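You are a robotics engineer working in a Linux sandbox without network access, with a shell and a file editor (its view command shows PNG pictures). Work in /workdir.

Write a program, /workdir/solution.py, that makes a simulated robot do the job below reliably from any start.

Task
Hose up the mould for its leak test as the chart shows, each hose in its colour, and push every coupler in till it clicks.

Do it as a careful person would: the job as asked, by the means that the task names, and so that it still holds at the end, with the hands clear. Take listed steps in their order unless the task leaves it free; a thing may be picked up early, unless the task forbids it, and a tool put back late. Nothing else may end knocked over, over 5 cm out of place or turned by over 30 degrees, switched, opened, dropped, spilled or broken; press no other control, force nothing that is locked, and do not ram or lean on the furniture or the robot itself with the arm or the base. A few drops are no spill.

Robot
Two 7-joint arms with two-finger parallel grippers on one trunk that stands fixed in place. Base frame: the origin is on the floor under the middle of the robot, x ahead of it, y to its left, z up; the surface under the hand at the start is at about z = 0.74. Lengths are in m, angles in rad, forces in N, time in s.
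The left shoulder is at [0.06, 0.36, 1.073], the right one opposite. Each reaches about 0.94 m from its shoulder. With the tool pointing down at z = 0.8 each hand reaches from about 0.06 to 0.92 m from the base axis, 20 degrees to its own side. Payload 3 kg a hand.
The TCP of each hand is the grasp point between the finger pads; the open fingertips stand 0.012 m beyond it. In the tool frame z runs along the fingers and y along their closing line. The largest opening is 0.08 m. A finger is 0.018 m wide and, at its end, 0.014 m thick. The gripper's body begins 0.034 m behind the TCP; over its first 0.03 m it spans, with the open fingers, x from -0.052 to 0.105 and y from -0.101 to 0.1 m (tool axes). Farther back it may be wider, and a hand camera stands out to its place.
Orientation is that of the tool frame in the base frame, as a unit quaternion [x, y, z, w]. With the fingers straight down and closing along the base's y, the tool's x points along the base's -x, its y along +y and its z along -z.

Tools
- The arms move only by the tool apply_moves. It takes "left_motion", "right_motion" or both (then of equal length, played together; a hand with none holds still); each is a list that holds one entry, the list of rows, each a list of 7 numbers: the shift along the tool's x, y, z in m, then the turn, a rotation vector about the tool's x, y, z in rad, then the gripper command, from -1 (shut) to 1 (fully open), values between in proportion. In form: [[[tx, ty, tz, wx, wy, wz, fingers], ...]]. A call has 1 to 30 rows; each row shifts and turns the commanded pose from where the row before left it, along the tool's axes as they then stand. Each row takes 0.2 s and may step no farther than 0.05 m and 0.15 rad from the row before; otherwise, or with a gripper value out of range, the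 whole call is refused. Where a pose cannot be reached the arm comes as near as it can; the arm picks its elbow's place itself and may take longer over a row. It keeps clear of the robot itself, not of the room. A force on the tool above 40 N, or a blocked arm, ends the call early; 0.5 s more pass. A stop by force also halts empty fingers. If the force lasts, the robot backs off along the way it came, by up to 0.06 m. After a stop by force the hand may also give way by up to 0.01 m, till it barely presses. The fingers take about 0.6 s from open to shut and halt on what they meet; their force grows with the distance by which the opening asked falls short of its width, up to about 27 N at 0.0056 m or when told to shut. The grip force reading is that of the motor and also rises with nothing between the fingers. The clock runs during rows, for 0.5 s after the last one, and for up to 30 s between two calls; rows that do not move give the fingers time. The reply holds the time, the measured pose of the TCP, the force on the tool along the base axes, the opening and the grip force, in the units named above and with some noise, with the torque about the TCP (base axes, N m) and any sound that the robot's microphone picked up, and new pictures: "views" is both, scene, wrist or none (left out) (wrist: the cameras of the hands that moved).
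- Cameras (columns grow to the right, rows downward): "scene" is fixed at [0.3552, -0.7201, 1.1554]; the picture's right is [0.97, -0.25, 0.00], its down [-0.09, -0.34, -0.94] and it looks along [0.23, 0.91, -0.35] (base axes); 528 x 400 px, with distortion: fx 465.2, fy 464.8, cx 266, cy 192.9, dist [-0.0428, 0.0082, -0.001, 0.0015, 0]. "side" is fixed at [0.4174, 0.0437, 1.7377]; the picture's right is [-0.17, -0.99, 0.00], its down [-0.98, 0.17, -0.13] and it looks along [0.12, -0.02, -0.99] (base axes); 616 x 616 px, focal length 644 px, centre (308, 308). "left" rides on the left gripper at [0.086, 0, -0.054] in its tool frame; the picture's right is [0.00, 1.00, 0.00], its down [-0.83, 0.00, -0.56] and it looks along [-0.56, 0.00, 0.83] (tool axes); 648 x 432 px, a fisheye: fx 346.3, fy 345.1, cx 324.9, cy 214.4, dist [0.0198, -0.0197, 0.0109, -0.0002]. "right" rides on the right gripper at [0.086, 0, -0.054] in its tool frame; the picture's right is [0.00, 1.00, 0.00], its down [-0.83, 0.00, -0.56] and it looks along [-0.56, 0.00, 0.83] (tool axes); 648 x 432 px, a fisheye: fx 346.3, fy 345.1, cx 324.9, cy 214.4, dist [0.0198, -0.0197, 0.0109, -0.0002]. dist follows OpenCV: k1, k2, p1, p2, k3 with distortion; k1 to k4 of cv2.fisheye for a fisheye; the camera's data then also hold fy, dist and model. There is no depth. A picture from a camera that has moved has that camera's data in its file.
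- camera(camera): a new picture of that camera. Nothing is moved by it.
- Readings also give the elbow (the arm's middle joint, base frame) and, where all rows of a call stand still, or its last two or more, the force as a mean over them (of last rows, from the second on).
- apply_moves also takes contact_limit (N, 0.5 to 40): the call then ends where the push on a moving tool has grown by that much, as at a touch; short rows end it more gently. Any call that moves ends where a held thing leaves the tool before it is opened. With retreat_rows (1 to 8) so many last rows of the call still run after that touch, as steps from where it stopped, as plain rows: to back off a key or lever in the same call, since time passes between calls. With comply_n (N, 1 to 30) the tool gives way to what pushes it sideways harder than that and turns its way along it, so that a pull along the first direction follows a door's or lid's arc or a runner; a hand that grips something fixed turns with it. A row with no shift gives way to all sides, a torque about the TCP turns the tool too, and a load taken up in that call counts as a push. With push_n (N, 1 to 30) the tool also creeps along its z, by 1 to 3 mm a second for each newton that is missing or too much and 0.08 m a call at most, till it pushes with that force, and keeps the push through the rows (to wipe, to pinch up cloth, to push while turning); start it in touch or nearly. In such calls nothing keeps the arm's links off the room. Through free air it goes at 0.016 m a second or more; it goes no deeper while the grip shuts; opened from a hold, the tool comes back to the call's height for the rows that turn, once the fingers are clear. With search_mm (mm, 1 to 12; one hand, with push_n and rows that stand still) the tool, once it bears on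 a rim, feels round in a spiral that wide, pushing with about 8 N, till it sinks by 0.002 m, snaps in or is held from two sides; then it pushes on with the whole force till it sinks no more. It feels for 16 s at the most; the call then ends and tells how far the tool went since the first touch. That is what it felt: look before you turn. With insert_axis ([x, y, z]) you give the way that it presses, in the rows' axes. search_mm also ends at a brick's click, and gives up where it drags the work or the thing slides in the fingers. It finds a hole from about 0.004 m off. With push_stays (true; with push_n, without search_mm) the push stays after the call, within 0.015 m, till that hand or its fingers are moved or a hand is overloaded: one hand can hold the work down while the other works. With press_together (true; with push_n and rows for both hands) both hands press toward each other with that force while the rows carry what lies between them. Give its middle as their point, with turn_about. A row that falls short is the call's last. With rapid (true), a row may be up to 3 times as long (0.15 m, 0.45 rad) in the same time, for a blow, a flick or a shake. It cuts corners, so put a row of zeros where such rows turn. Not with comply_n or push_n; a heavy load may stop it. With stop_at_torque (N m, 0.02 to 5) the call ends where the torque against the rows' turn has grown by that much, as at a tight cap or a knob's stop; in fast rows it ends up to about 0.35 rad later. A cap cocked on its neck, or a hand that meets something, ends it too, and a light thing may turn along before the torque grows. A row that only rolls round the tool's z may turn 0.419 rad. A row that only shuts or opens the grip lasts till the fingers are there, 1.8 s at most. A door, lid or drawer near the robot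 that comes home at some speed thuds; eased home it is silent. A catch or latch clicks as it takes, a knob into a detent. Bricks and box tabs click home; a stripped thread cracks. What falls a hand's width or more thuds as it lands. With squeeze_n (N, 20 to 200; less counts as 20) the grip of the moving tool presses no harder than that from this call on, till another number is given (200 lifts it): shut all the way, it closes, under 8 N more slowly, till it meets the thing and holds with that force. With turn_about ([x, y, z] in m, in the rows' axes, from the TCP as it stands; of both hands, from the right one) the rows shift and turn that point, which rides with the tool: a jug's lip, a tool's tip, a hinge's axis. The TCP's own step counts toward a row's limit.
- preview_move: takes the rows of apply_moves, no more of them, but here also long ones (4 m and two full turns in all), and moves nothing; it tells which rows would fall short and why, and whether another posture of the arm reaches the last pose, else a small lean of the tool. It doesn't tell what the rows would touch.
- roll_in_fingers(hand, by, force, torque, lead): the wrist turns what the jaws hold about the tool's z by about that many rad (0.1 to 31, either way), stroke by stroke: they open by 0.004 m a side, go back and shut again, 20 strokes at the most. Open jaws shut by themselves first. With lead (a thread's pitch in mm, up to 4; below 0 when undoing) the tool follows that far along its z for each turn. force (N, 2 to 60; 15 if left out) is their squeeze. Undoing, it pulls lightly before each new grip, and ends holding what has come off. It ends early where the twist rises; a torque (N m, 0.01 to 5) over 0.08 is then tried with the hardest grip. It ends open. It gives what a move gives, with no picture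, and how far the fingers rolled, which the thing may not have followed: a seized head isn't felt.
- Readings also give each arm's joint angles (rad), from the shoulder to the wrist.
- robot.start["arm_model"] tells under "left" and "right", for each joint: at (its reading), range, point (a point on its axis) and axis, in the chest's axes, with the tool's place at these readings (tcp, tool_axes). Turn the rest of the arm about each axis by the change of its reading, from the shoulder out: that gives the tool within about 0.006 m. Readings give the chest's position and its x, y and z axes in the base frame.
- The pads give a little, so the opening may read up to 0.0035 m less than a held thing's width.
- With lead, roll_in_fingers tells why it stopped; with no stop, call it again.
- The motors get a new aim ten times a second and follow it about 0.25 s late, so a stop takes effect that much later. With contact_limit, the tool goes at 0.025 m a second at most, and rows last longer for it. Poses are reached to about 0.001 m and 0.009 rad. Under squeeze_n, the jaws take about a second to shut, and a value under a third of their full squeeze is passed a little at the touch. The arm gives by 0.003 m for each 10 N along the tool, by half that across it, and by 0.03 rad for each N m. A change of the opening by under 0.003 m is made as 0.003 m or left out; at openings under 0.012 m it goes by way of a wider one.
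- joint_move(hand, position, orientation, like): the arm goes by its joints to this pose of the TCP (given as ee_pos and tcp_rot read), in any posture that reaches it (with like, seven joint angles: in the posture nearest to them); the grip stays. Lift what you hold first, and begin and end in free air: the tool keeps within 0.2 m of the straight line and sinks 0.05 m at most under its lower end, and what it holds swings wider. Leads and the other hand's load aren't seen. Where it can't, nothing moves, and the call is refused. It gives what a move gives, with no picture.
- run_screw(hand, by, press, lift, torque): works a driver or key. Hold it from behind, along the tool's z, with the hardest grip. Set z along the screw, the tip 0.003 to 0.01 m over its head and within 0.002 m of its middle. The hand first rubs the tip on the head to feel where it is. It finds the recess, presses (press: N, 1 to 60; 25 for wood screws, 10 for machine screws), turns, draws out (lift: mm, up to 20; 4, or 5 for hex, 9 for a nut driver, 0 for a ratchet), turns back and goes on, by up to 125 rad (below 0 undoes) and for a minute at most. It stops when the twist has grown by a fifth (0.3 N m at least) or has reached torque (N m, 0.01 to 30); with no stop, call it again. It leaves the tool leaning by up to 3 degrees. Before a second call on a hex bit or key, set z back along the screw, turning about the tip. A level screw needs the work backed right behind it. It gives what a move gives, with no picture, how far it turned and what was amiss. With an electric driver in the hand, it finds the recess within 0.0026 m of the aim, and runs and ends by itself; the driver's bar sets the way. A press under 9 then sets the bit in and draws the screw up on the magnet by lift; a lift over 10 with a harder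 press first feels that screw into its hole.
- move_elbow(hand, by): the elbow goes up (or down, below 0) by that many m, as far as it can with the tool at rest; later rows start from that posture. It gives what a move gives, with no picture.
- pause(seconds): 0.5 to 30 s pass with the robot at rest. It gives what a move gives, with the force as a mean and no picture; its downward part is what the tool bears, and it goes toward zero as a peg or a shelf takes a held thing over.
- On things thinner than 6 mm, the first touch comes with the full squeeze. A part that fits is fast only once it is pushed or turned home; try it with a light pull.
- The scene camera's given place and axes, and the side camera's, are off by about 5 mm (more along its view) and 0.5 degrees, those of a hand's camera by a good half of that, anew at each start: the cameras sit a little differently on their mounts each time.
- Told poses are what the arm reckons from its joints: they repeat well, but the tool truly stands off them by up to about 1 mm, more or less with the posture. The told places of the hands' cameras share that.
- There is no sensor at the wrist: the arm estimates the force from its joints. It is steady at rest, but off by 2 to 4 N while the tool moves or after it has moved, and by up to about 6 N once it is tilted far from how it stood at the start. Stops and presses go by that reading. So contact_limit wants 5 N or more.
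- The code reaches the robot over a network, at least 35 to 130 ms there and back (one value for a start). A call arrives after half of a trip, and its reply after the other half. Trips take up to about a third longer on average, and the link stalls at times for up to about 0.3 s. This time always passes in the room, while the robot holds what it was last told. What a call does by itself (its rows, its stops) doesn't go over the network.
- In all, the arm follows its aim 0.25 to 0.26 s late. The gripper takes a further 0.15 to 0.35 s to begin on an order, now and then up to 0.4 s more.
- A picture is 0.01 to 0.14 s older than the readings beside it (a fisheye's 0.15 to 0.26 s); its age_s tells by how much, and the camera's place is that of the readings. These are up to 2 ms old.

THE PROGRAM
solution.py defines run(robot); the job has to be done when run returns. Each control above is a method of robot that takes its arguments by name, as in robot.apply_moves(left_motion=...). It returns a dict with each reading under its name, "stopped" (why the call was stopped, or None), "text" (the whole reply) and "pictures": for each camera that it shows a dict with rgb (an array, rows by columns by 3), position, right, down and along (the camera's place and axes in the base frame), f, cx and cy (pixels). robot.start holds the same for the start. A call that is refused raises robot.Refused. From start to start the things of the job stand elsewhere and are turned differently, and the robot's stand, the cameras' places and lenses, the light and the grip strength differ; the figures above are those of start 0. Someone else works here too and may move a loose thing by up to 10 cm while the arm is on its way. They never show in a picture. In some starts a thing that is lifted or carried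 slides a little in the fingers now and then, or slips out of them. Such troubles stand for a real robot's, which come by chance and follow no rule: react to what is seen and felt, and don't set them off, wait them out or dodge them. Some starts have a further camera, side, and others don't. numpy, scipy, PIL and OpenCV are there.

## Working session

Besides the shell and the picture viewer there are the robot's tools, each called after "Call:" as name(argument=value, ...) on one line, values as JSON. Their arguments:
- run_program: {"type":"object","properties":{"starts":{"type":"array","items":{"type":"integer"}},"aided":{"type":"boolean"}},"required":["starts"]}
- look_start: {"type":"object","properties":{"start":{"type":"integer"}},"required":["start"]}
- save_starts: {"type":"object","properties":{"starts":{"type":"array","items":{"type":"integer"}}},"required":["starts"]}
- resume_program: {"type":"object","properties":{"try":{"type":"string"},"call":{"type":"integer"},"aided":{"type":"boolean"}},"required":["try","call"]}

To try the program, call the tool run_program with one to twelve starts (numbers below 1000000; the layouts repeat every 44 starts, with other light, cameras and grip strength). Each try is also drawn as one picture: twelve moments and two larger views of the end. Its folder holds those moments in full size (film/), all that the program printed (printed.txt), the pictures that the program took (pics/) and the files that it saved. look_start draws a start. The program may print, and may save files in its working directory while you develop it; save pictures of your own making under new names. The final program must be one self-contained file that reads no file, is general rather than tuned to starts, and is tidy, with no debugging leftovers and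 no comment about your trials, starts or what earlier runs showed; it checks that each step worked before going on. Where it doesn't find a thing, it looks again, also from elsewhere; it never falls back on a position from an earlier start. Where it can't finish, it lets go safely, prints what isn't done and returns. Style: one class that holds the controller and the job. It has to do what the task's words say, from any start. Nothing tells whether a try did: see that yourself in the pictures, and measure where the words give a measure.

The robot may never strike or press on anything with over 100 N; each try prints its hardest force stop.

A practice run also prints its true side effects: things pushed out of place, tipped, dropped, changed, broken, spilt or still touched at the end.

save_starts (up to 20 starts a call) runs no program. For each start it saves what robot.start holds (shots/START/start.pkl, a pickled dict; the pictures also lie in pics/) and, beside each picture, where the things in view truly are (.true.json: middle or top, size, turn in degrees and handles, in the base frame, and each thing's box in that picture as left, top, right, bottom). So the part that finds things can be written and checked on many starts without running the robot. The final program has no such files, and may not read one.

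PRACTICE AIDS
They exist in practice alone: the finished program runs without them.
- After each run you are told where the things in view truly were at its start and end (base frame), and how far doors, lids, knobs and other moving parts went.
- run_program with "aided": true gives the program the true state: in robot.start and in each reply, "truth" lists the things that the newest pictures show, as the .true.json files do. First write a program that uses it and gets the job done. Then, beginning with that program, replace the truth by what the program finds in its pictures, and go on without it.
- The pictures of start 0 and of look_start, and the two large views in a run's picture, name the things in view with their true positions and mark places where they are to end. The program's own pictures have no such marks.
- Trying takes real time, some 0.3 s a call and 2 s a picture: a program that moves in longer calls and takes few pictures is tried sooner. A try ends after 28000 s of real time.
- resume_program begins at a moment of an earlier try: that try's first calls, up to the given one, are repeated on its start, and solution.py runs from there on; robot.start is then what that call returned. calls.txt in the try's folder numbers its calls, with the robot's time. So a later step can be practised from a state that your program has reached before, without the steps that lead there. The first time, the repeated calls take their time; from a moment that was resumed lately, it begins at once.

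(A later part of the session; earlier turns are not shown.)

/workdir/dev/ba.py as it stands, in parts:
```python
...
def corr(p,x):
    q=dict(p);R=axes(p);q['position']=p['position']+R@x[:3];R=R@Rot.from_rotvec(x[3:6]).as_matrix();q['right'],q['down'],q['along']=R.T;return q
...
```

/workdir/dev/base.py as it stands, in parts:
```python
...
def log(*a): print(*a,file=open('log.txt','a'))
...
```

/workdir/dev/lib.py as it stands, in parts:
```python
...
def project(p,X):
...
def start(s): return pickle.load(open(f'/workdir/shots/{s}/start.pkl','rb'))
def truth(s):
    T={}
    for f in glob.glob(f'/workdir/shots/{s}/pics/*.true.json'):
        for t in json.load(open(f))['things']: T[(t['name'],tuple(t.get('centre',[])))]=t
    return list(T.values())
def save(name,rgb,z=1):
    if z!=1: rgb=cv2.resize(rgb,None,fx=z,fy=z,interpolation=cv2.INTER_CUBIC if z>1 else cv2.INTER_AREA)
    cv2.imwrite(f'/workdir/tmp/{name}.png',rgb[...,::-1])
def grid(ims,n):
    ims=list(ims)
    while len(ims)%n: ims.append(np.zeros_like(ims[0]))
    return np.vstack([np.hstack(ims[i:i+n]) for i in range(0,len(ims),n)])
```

```bash
cd /workdir/dev; cut -c1-260 ../runs/007_start0/log.txt | grep -v -E "^(left_|right_|chest|t:|right j)" ; python3 -c "
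from lib import *
L=lambda n:pickle.load(open(f'../runs/007_start0/{n}.pkl','rb'))
ims=[L(f'{t}_{i}')['rgb'] for t in 'ab' for i in (0,2,3,4,5)]
sc=lambda n:cv2.resize(L(n)['rgb'][200:380,200:470],(648,432),interpolation=cv2.INTER_CUBIC)
save('a',grid(ims[:5]+[sc('a_s')]+ims[5:]+[sc('b_t')],3),.85)
"
```

```text
[{'name': 'black coupler', 'centre': [0.558, -0.182, 0.748], 'size': [0.016, 0.016, 0.056], 'yaw': -77.0, 'tilt': 90, 'foot_top_z': [0.74, 0.756]}, {'name': 'black coupler', 'centre': [0.567, -0.223, 0.748], 'size': [0.016, 0.016, 0.056], 'yaw': -77.0, 'tilt':
over t 2.2 right [0.5495, -0.1844, 0.8136] F [1.2, 1.2, 0.1] T [-0.3, 0.19, 0.11] w 0.0344 0.1 stop None {}
down t 3.8 right [0.5492, -0.1837, 0.7592] F [-2.2, -2.5, 12.9] T [0.24, 0.18, 0.11] w 0.034 0.1 stop None {}
fingers t 5.4 right [0.5491, -0.1807, 0.7593] F [-1.9, 4.3, 12.2] T [0.15, 0.14, 0.04] w 0.0146 27.4 stop None {}
fingers t 6.5 right [0.5491, -0.1807, 0.7593] F [-2.1, 4.5, 12.3] T [0.14, 0.12, 0.03] w 0.0146 27.2 stop None {}
lift t 8.3 right [0.549, -0.1875, 0.7847] F [0.5, -0.5, -1.6] T [0.06, 0.21, -0.04] w 0.0144 27.4 stop None {}
front t 10.5 right [0.6411, -0.1543, 0.7896] F [-0.2, 0.1, 0.2] T [-0.14, 0.03, 0.07] w 0.0144 27.1 stop None {}
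front t 11.4 right [0.6483, -0.1551, 0.79] F [0.2, 0.6, 0.7] T [-0.28, -0.04, -0.07] w 0.0144 27.2 stop None {}
in0 t 12.3 right [0.6509, -0.1557, 0.7901] F [-0.4, 0.1, -0.5] T [-0.23, -0.07, 0.0] w 0.0144 26.3 stop None {}
in1 t 13.0 right [0.6531, -0.1549, 0.79] F [-0.5, 0.3, -0.1] T [-0.22, -0.01, -0.02] w 0.0144 27.2 stop None {}
in2 t 13.8 right [0.6532, -0.155, 0.7901] F [-7.2, 0.5, 1.1] T [-0.13, -0.01, -0.05] w 0.0144 26.8 stop None {}
in3 t 14.5 right [0.6534, -0.155, 0.79] F [-8.8, -1.2, 0.0] T [-0.2, 0.08, -0.17] w 0.0144 26.8 stop None {}
in4 t 15.3 right [0.6539, -0.155, 0.79] F [-13.4, 0.6, 1.0] T [-0.09, 0.13, -0.03] w 0.0144 27.6 stop None {}
in5 t 16.0 right [0.6545, -0.1549, 0.7891] F [-17.6, 0.0, 0.5] T [0.01, 0.2, 0.11] w 0.0146 27.7 stop None {}
in6 t 16.8 right [0.6551, -0.1548, 0.7889] F [-21.4, -2.7, 2.8] T [-0.38, 0.17, -0.19] w 0.0144 27.4 stop None {}
in7 t 17.5 right [0.6562, -0.155, 0.7884] F [-23.1, -0.5, 1.3] T [-0.29, 0.24, -0.11] w 0.0146 27.4 stop None {}
in8 t 18.3 right [0.6577, -0.1549, 0.7879] F [-23.4, 0.0, 0.5] T [-0.36, 0.32, -0.03] w 0.0144 27.6 stop None {}
in9 t 19.0 right [0.66, -0.1551, 0.7872] F [-24.2, -2.7, 1.9] T [-0.33, 0.25, 0.01] w 0.0144 26.2 stop None {}
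in10 t 19.8 right [0.6609, -0.1551, 0.7873] F [-25.0, -3.2, 0.3] T [-0.33, 0.25, 0.0] w 0.0144 27.3 stop None {}
in11 t 20.5 right [0.6633, -0.1555, 0.7872] F [-24.4, -2.0, 0.2] T [-0.33, 0.3, -0.02] w 0.0144 26.6 stop None {}
pull0 t 21.3 right [0.6632, -0.1556, 0.7872] F [-19.6, -0.7, -1.7] T [-0.31, 0.29, 0.0] w 0.0144 27.3 stop None {}
pull1 t 22.1 right [0.6632, -0.1555, 0.7871] F [-14.3, -0.9, -2.7] T [-0.32, 0.28, 0.01] w 0.0144 27.0 stop None {}
pull2 t 22.8 right [0.663, -0.1551, 0.7877] F [-8.6, 0.6, -3.1] T [-0.24, 0.2, 0.0] w 0.0144 26.9 stop None {}
pull3 t 23.6 right [0.6644, -0.154, 0.7913] F [-0.4, 1.8, -1.0] T [-0.25, 0.14, -0.08] w 0.0144 26.9 stop None {}
back t 24.3 right [0.6665, -0.1534, 0.791] F [-1.9, 3.5, -0.5] T [-0.19, 0.14, 0.01] w 0.0144 27.5 stop None {}
fingers t 26.1 right [0.6665, -0.1534, 0.791] F [0.6, 0.6, -0.5] T [-0.23, 0.12, -0.07] w 0.0264 0.0 stop None {}
up t 27.2 right [0.6576, -0.155, 0.8505] F [0.3, 0.1, -0.6] T [0.14, 0.18, -0.03] w 0.0264 0.0 stop None {}
 t 28.8 right [0.581, -0.1551, 0.9207] F [0.5, -1.6, 0.4] T [0.08, 0.05, -0.22] w 0.08 0.0 stop None {}
[{'name': 'black coupler', 'centre': [0.665, -0.155, 0.777], 'size': [0.016, 0.016, 0.056], 'yaw': -88.0, 'tilt': 100, 'foot_top_z': [0.763, 0.792]}, {'name': 'black coupler', 'centre': [0.646, -0.235, 0.748], 'size': [0.016, 0.016, 0.056], 'yaw': -111.0, 'til
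over t 30.7 right [0.6372, -0.2318, 0.8139] F [1.5, -0.3, -0.2] T [0.03, 0.38, 0.0] w 0.0336 0.1 stop None {}
down t 32.2 right [0.6378, -0.231, 0.7541] F [-0.2, 1.6, 2.2] T [0.16, 0.09, 0.11] w 0.0338 0.3 stop None {}
fingers t 33.8 right [0.6378, -0.2313, 0.7541] F [0.1, 0.1, 3.7] T [0.05, 0.14, 0.09] w 0.0146 27.0 stop None {}
fingers t 35.0 right [0.6379, -0.2313, 0.7541] F [0.1, 0.3, 3.3] T [0.04, 0.12, 0.08] w 0.0146 26.9 stop None {}
lift t 36.6 right [0.6372, -0.2318, 0.7893] F [0.9, -0.4, -0.7] T [-0.12, 0.12, -0.04] w 0.0146 26.9 stop None {}
front t 38.0 right [0.6412, -0.1949, 0.79] F [1.2, 0.7, -0.4] T [-0.1, 0.17, -0.07] w 0.0146 26.6 stop None {}
front t 39.0 right [0.6482, -0.1948, 0.7898] F [0.6, -0.5, -1.6] T [0.04, 0.02, -0.11] w 0.0146 27.1 stop None {}
in0 t 39.8 right [0.651, -0.1952, 0.7898] F [0.2, -0.2, -1.0] T [-0.05, -0.01, -0.12] w 0.0146 26.6 stop None {}
in1 t 40.6 right [0.6527, -0.1953, 0.7898] F [0.0, 0.0, -1.0] T [-0.05, 0.05, -0.02] w 0.0146 27.0 stop None {}
in2 t 41.3 right [0.6543, -0.1944, 0.7901] F [-2.5, 0.6, -1.9] T [0.0, 0.02, 0.06] w 0.0146 26.7 stop None {}
in3 t 42.1 right [0.6567, -0.1939, 0.7889] F [-1.9, 2.1, -1.5] T [0.05, -0.03, 0.09] w 0.0146 27.0 stop None {}
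in4 t 42.8 right [0.6576, -0.1939, 0.7891] F [-2.6, 2.4, -1.5] T [0.03, -0.01, 0.07] w 0.0146 27.0 stop None {}
in5 t 43.6 right [0.6587, -0.1937, 0.789] F [-4.3, 1.3, -2.1] T [-0.05, 0.1, 0.04] w 0.0146 27.3 stop None {}
in6 t 44.3 right [0.6615, -0.1938, 0.7888] F [-3.1, 1.8, -1.4] T [-0.06, 0.03, 0.04] w 0.0146 27.3 stop None {}
in7 t 45.1 right [0.6632, -0.1937, 0.789] F [-4.5, 2.1, -2.8] T [-0.07, 0.01, 0.13] w 0.0146 27.0 stop None {}
in8 t 45.8 right [0.6643, -0.1937, 0.7892] F [-8.8, 1.3, -1.9] T [-0.1, 0.07, 0.07] w 0.0146 26.6 stop None {}
in9 t 46.6 right [0.6652, -0.1936, 0.789] F [-13.0, 1.4, -0.6] T [-0.05, 0.02, 0.07] w 0.0146 27.3 stop None {}
in10 t 47.3 right [0.6657, -0.1936, 0.789] F [-14.9, 1.7, 0.2] T [-0.08, 0.02, 0.11] w 0.0146 26.9 stop None {}
in11 t 48.1 right [0.6694, -0.1936, 0.789] F [-9.9, 2.6, -2.6] T [-0.29, 0.07, 0.06] w 0.0146 26.9 stop None {'heard': 'snap'}
heard: snap
pull0 t 48.9 right [0.6694, -0.1936, 0.789] F [-4.5, 3.4, -2.9] T [-0.28, 0.08, 0.08] w 0.0146 27.6 stop None {}
pull1 t 49.6 right [0.6694, -0.1936, 0.789] F [1.0, 3.1, -4.1] T [-0.27, 0.07, 0.09] w 0.0146 26.9 stop None {}
pull2 t 50.4 right [0.6694, -0.1935, 0.7895] F [7.9, 4.1, -6.3] T [-0.21, 0.08, 0.13] w 0.0146 26.5 stop None {}
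pull3 t 51.1 right [0.6684, -0.1935, 0.7897] F [10.8, 3.5, -5.3] T [-0.13, 0.04, 0.11] w 0.0146 27.0 stop None {}
back t 51.9 right [0.6683, -0.1935, 0.7898] F [0.3, 2.7, -2.6] T [-0.12, -0.01, 0.1] w 0.0146 26.4 stop None {}
fingers t 53.4 right [0.6679, -0.1948, 0.7905] F [0.4, 0.2, 0.3] T [-0.05, 0.21, -0.02] w 0.0256 0.1 stop None {}
up t 54.6 right [0.6583, -0.1947, 0.8502] F [1.1, -0.1, -0.2] T [0.05, 0.24, 0.02] w 0.0256 0.0 stop None {}
 t 56.1 right [0.5797, -0.1941, 0.9207] F [-0.2, -0.6, -0.9] T [0.08, 0.08, -0.06] w 0.0796 0.1 stop None {}
```

View /workdir/tmp/a.png

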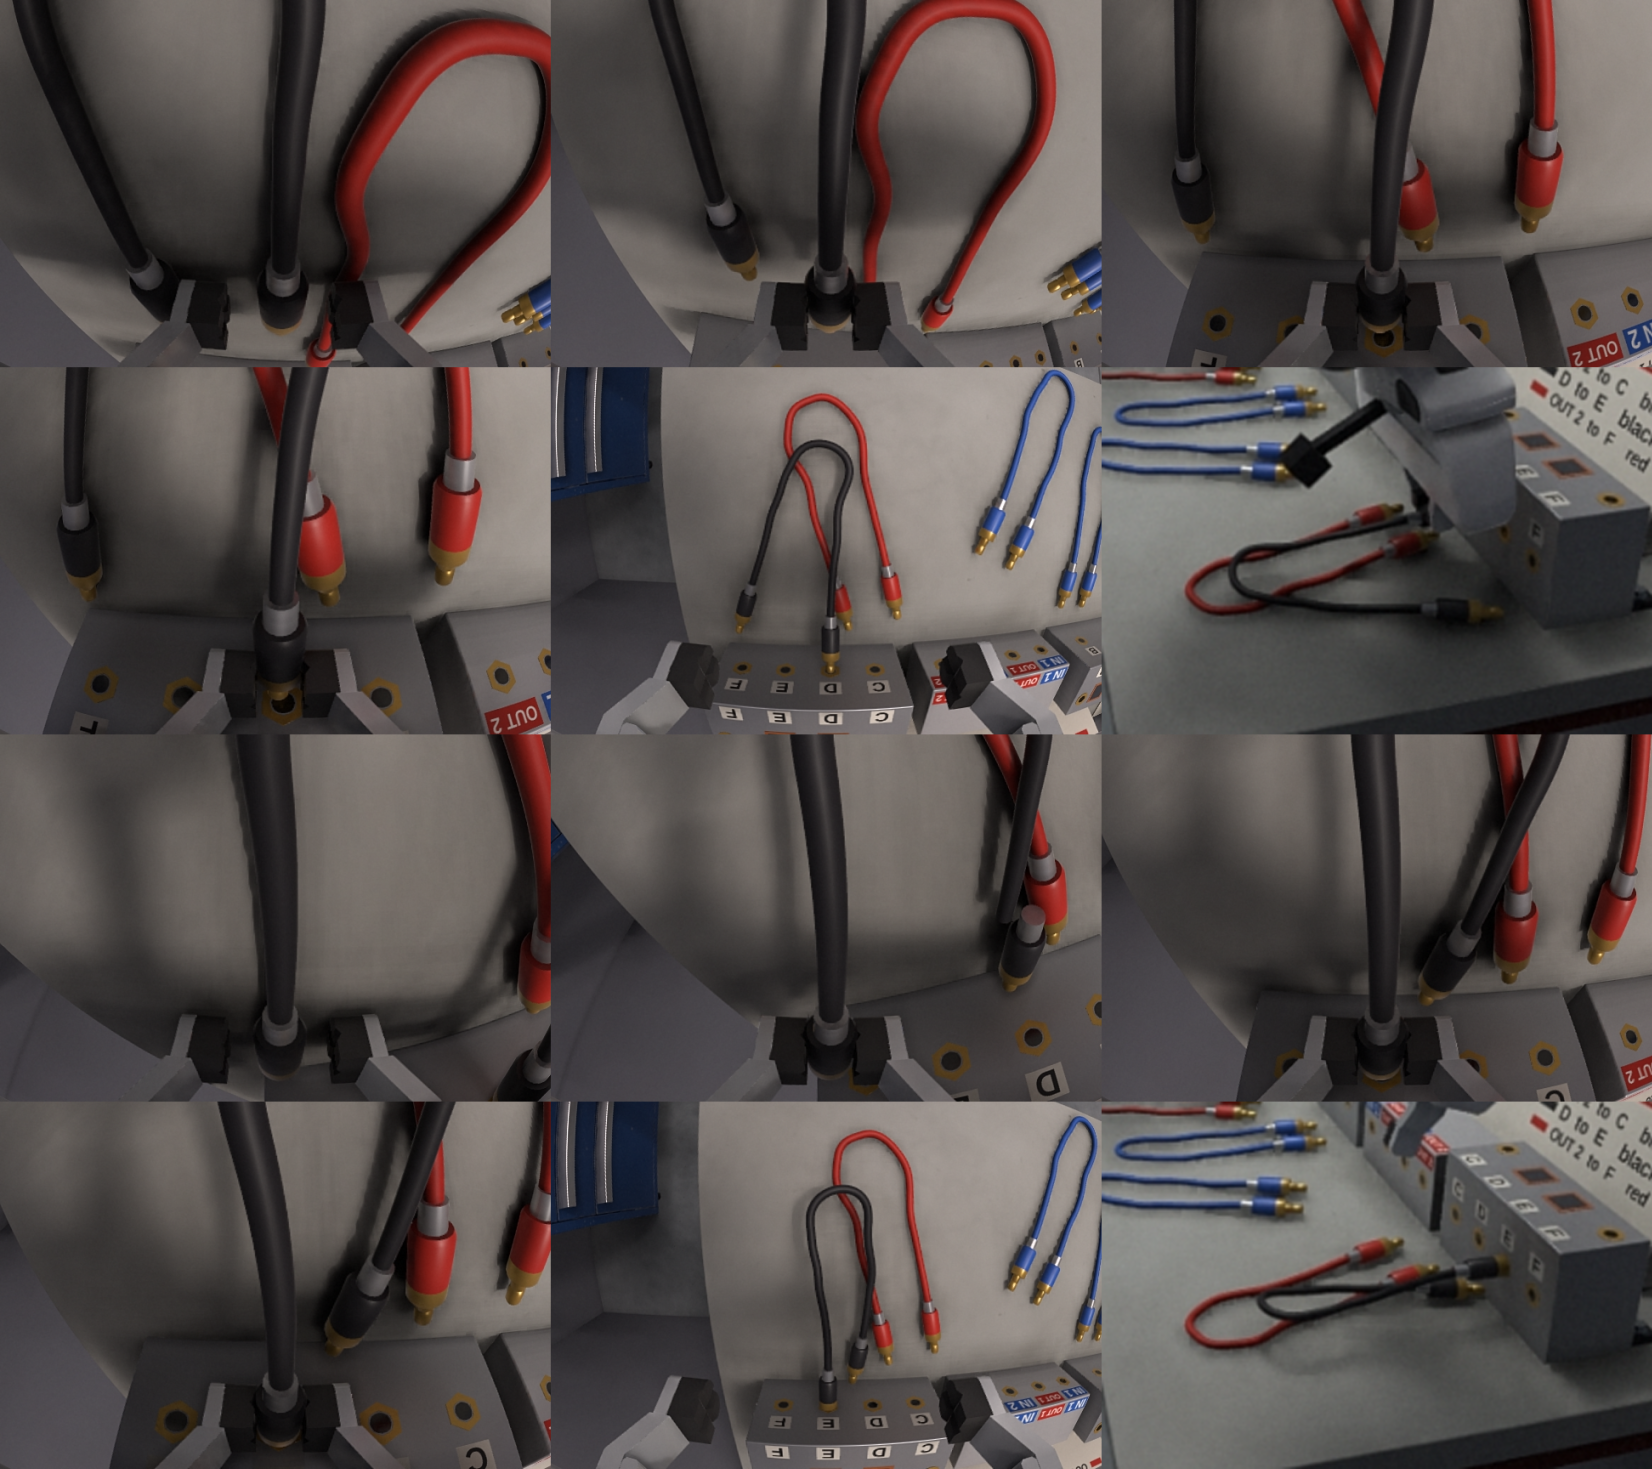

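```bash
cd /workdir/dev; cat > rig.py <<'EOF'
from lib import *
from scipy import ndimage as ndi
import time
np.set_printoptions(precision=3,suppress=True,linewidth=150)
LAT=np.array([.21,.14,.07,.03,-.01,-.05,-.115,-.155,-.195,-.235])
def chroma(rgb):
    l=np.log(cv2.GaussianBlur(rgb.astype(np.float32),(0,0),.6)+8)
    a=l[...,0]-l[...,1];b=l[...,2]-l[...,1]
    return a-np.median(a),b-np.median(b)
def brass(rgb):
    a,b=chroma(rgb)
    return np.clip((-b-.15)/.25,0,1)*np.clip((.75-a)/.15,0,1)
def samp(p,im,X):
    m=project(p,X).astype(np.float32);return cv2.remap(im,m[...,0],m[...,1],cv2.INTER_LINEAR)
def find(views):
    s=.002;gx,gy=np.meshgrid(np.arange(.5,1.0,s),np.arange(-.55,.55,s),indexing='ij');G=np.stack([gx,gy,0*gx+.783],-1)
    tot=0
    for p in views:
        B=brass(p['rgb']).astype(np.float32);an=np.arange(8)*np.pi/4
        ring=np.sort([samp(p,B,G+[0,.0068*np.cos(t),.0068*np.sin(t)]) for t in an],0)[:5].mean(0)
        out=np.mean([samp(p,B,G+[0,.014*np.cos(t),.014*np.sin(t)]) for t in an[::2]],0)
        r=np.clip(ring-samp(p,B,G)-out,0,1)
        r=cv2.GaussianBlur(cv2.dilate(r,np.ones((7,7),np.uint8)),(0,0),1.5)
        tot=np.maximum(tot,r)
    best=(0,)
    for yaw in np.radians(np.arange(-30,30.1,1)):
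        sc=sum(cv2.warpAffine(tot,np.float32([[1,0,-l*np.cos(yaw)/s],[0,1,l*np.sin(yaw)/s]]),tot.shape[::-1]) for l in LAT)
        i=np.unravel_index(sc.argmax(),sc.shape)
        if sc[i]>best[0]:best=(sc[i],gx[i],gy[i],np.degrees(yaw))
    return np.array(best)
if __name__=='__main__':
    R={}
    for s in range(44):
        P=start(s)['pictures'];t=time.time()
        R[s]=r=find([P['left'],P['right']]);c,sn=np.cos(np.radians(r[3])),np.sin(np.radians(r[3]))
        ports=np.c_[r[1]-LAT*sn,r[2]+LAT*c];d=np.minimum(np.hypot(*(ports-[.06,.36]).T),np.hypot(*(ports-[.06,-.36]).T))
        cs=np.array([[*t['centre'][:2]] for t in truth(s) if 'coupler' in t['name']])-r[1:3];cs=cs@np.array([[c,-sn],[sn,c]])
        print(s,r,'reach %.2f'%d.max(),'coupl',cs.min(0),cs.max(0),[(np.array(t['centre'][:2])-r[1:3])@np.array([[c,-sn],[sn,c]]) for t in truth(s) if 'coupler' not in t['name'] and not t['name'].endswith('hose')])
    pickle.dump(R,open('rigs.pkl','wb'))
EOF
python3 rig.py | sed 's/array//g'
```

```text
0 [2.282 0.694 0.002 1.   ] reach 0.73 coupl [-0.139 -0.223] [-0.056  0.254] [([-0.067,  0.379])]
1 [ 0.972  0.742 -0.084  0.   ] reach 0.76 coupl [-0.107 -0.034] [-0.05   0.432] [([-0.137,  0.569])]
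2 [ 1.705  0.79  -0.056  0.   ] reach 0.81 coupl [-0.153 -0.22 ] [0.01  0.313] [([-0.215,  0.386])]
3 [ 1.06   0.786 -0.002 -1.   ] reach 0.80 coupl [-0.137 -0.242] [-0.054  0.267] [([-0.218,  0.378])]
4 [2.557 0.738 0.102 1.   ] reach 0.76 coupl [-0.111 -0.246] [-0.035  0.279] [([-0.206,  0.382])]
5 [1.219 0.732 0.048 0.   ] reach 0.76 coupl [-0.124 -0.256] [-0.04   0.222] [([ 0.18, -0.07])]
6 [ 1.385  0.766 -0.194  0.   ] reach 0.79 coupl [-0.194  0.049] [-0.099  0.537] [([-0.211,  0.679])]
7 [0.28  0.756 0.05  8.   ] reach 0.79 coupl [-0.124 -0.208] [0.008 0.236] [([-0.126,  0.401])]
8 [0.672 0.792 0.052 0.   ] reach 0.81 coupl [-0.165 -0.257] [-0.066  0.211] [([-0.217,  0.378])]
9 [2.037 0.784 0.046 0.   ] reach 0.81 coupl [-0.138 -0.213] [-0.035  0.268] [([-0.209,  0.384])]
10 [  0.495   0.68    0.292 -12.   ] reach 0.68 coupl [ 0.005 -0.503] [ 0.114 -0.015] [([-0.18 ,  0.103])]
11 [ 1.234  0.74  -0.064  0.   ] reach 0.77 coupl [-0.118 -0.316] [-0.043  0.223] [([-0.135,  0.349])]
12 [ 1.538  0.786 -0.1    0.   ] reach 0.80 coupl [-0.108 -0.228] [-0.027  0.277] [([-0.211,  0.38 ])]
13 [0.322 0.712 0.112 4.   ] reach 0.75 coupl [-0.021 -0.223] [0.049 0.248] [([-0.111,  0.377])]
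14 [ 2.045  0.69  -0.004  0.   ] reach 0.72 coupl [-0.157 -0.203] [-0.073  0.266] [([-0.07 ,  0.384])]
15 [0.667 0.786 0.002 1.   ] reach 0.81 coupl [-0.114 -0.257] [-0.058  0.212] [([-0.204,  0.382])]
16 [1.037 0.688 0.    1.   ] reach 0.72 coupl [-0.133 -0.224] [-0.061  0.252] [([-0.061,  0.381])]
17 [ 1.542  0.722  0.156 -1.   ] reach 0.75 coupl [-0.184 -0.422] [-0.139  0.101] [([-0.156,  0.221])]
18 [1.129 0.738 0.002 1.   ] reach 0.76 coupl [-0.126 -0.244] [-0.043  0.232] [([-0.206,  0.382])]
19 [ 2.032  0.726  0.12  -1.   ] reach 0.75 coupl [-0.225 -0.315] [-0.132  0.143] [([-0.161,  0.307])]
20 [2.869 0.788 0.048 0.   ] reach 0.81 coupl [-0.134 -0.216] [-0.033  0.265] [([-0.213,  0.382])]
21 [ 0.458  0.668 -0.068 -4.   ] reach 0.71 coupl [-0.057 -0.267] [0.009 0.255] [([-0.087,  0.348])]
22 [ 0.394  0.738 -0.036 -2.   ] reach 0.77 coupl [-0.045 -0.295] [0.013 0.146] [([-0.094,  0.318])]
23 [ 0.355  0.66   0.124 -4.   ] reach 0.69 coupl [-0.106 -0.242] [0.013 0.175] [([-0.16 ,  0.346])]
24 [ 0.681  0.776 -0.246 -1.   ] reach 0.79 coupl [-0.203  0.055] [-0.135  0.528] [([-0.233,  0.677])]
25 [1.116 0.734 0.05  0.   ] reach 0.76 coupl [-0.163 -0.297] [-0.05   0.213] [([-0.129,  0.385])]
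26 [ 3.234  0.638 -0.048  0.   ] reach 0.67 coupl [-0.125 -0.231] [-0.044  0.22 ] [([-0.068,  0.378])]
27 [ 2.605  0.738 -0.102  0.   ] reach 0.75 coupl [-0.13  -0.243] [0.017 0.311] [([-0.068,  0.382])]
28 [  0.54    0.724   0.188 -27.   ] reach 0.76 coupl [-0.103 -0.283] [0.115 0.166] [([-0.265,  0.193])]
29 [ 1.685  0.716  0.154 -2.   ] reach 0.74 coupl [-0.184 -0.378] [-0.117  0.093] [([-0.154,  0.221])]
30 [ 1.594  0.766 -0.05  -1.   ] reach 0.78 coupl [-0.199 -0.17 ] [-0.141  0.367] [([-0.154,  0.477])]
31 [ 1.407  0.77  -0.036  2.   ] reach 0.79 coupl [-0.239 -0.163] [-0.132  0.261] [([-0.135,  0.421])]
32 [2.205 0.69  0.002 1.   ] reach 0.72 coupl [-0.17  -0.206] [-0.063  0.244] [([-0.063,  0.379])]
33 [ 2.238  0.69  -0.104  1.   ] reach 0.71 coupl [-0.123 -0.256] [-0.083  0.216] [([-0.128,  0.391])]
34 [ 2.836  0.742 -0.046  0.   ] reach 0.76 coupl [-0.133 -0.226] [-0.063  0.246] [([-0.137,  0.381])]
35 [ 0.323  0.556  0.07  -1.   ] reach 0.60 coupl [-0.06 -0.2 ] [0.023 0.251] [([-0.138,  0.408])]
36 [ 0.41   0.654 -0.164 26.   ] reach 0.70 coupl [-0.114 -0.11 ] [0.16  0.282] [([0.209, 0.392])]
37 [1.637 0.792 0.154 0.   ] reach 0.82 coupl [-0.237 -0.386] [-0.167  0.069] [([-0.172,  0.226])]
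38 [ 0.852  0.738 -0.286  0.   ] reach 0.74 coupl [-0.158 -0.035] [-0.074  0.417] [([-0.068,  0.566])]
39 [ 2.484  0.786 -0.05  -1.   ] reach 0.80 coupl [-0.109 -0.255] [-0.032  0.228] [([-0.138,  0.383])]
40 [ 2.453  0.64  -0.05   1.   ] reach 0.67 coupl [-0.107 -0.275] [-0.047  0.228] [([-0.063,  0.381])]
41 [1.077 0.636 0.002 0.   ] reach 0.68 coupl [-0.131 -0.274] [-0.037  0.237] [([-0.066,  0.378])]
42 [ 1.072  0.736 -0.1    1.   ] reach 0.75 coupl [-0.213 -0.225] [-0.053  0.224] [([-0.204,  0.384])]
43 [  0.498   0.65    0.148 -29.   ] reach 0.69 coupl [-0.157 -0.359] [0.032 0.071] [([-0.207,  0.208])]
```

```bash
cd /workdir/dev; cat > m1.py <<'EOF'
from ba import *
x=np.r_[np.array([-1.5128,-2.3572,9.8508])*1e-3,np.radians([0.2184,0.1429,-0.2221])]
V=[corr(pickle.load(open(f,'rb')),x) for f in sorted(glob.glob(f'../runs/006_start0/right*.pkl'))]
def rect(p,c,u,v,w,h,s):
    a,b=np.meshgrid((np.arange(int(w/s)))*s,(np.arange(int(h/s)))*s)
    X=np.array(c)+a[...,None]*np.array(u)+b[...,None]*np.array(v)
    m=project(p,X).astype(np.float32);im=cv2.remap(p['rgb'],m[...,0],m[...,1],cv2.INTER_CUBIC)
    im=(255*(im/255.)**.7).astype(np.uint8)
    for k,i in enumerate(range(0,im.shape[1],int(.01/s+.5))): im[:(16 if k%5==0 else 6),i]=255
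    for k,i in enumerate(range(0,im.shape[0],int(.01/s+.5))): im[i,:(16 if k%5==0 else 6)]=255
    return im
s=1/3000
save('a',np.vstack([rect(V[7],[.690,.27,.85],[0,-1,0],[0,0,-1],.57,.12,s),rect(V[9],[.690,.27,.85],[0,-1,0],[0,0,-1],.57,.12,s),rect(V[7],[.79,.27,.815],[0,-1,0],[-1,0,0],.57,.12,s)]))
EOF
python3 m1.py
```

```text
(no output)
```

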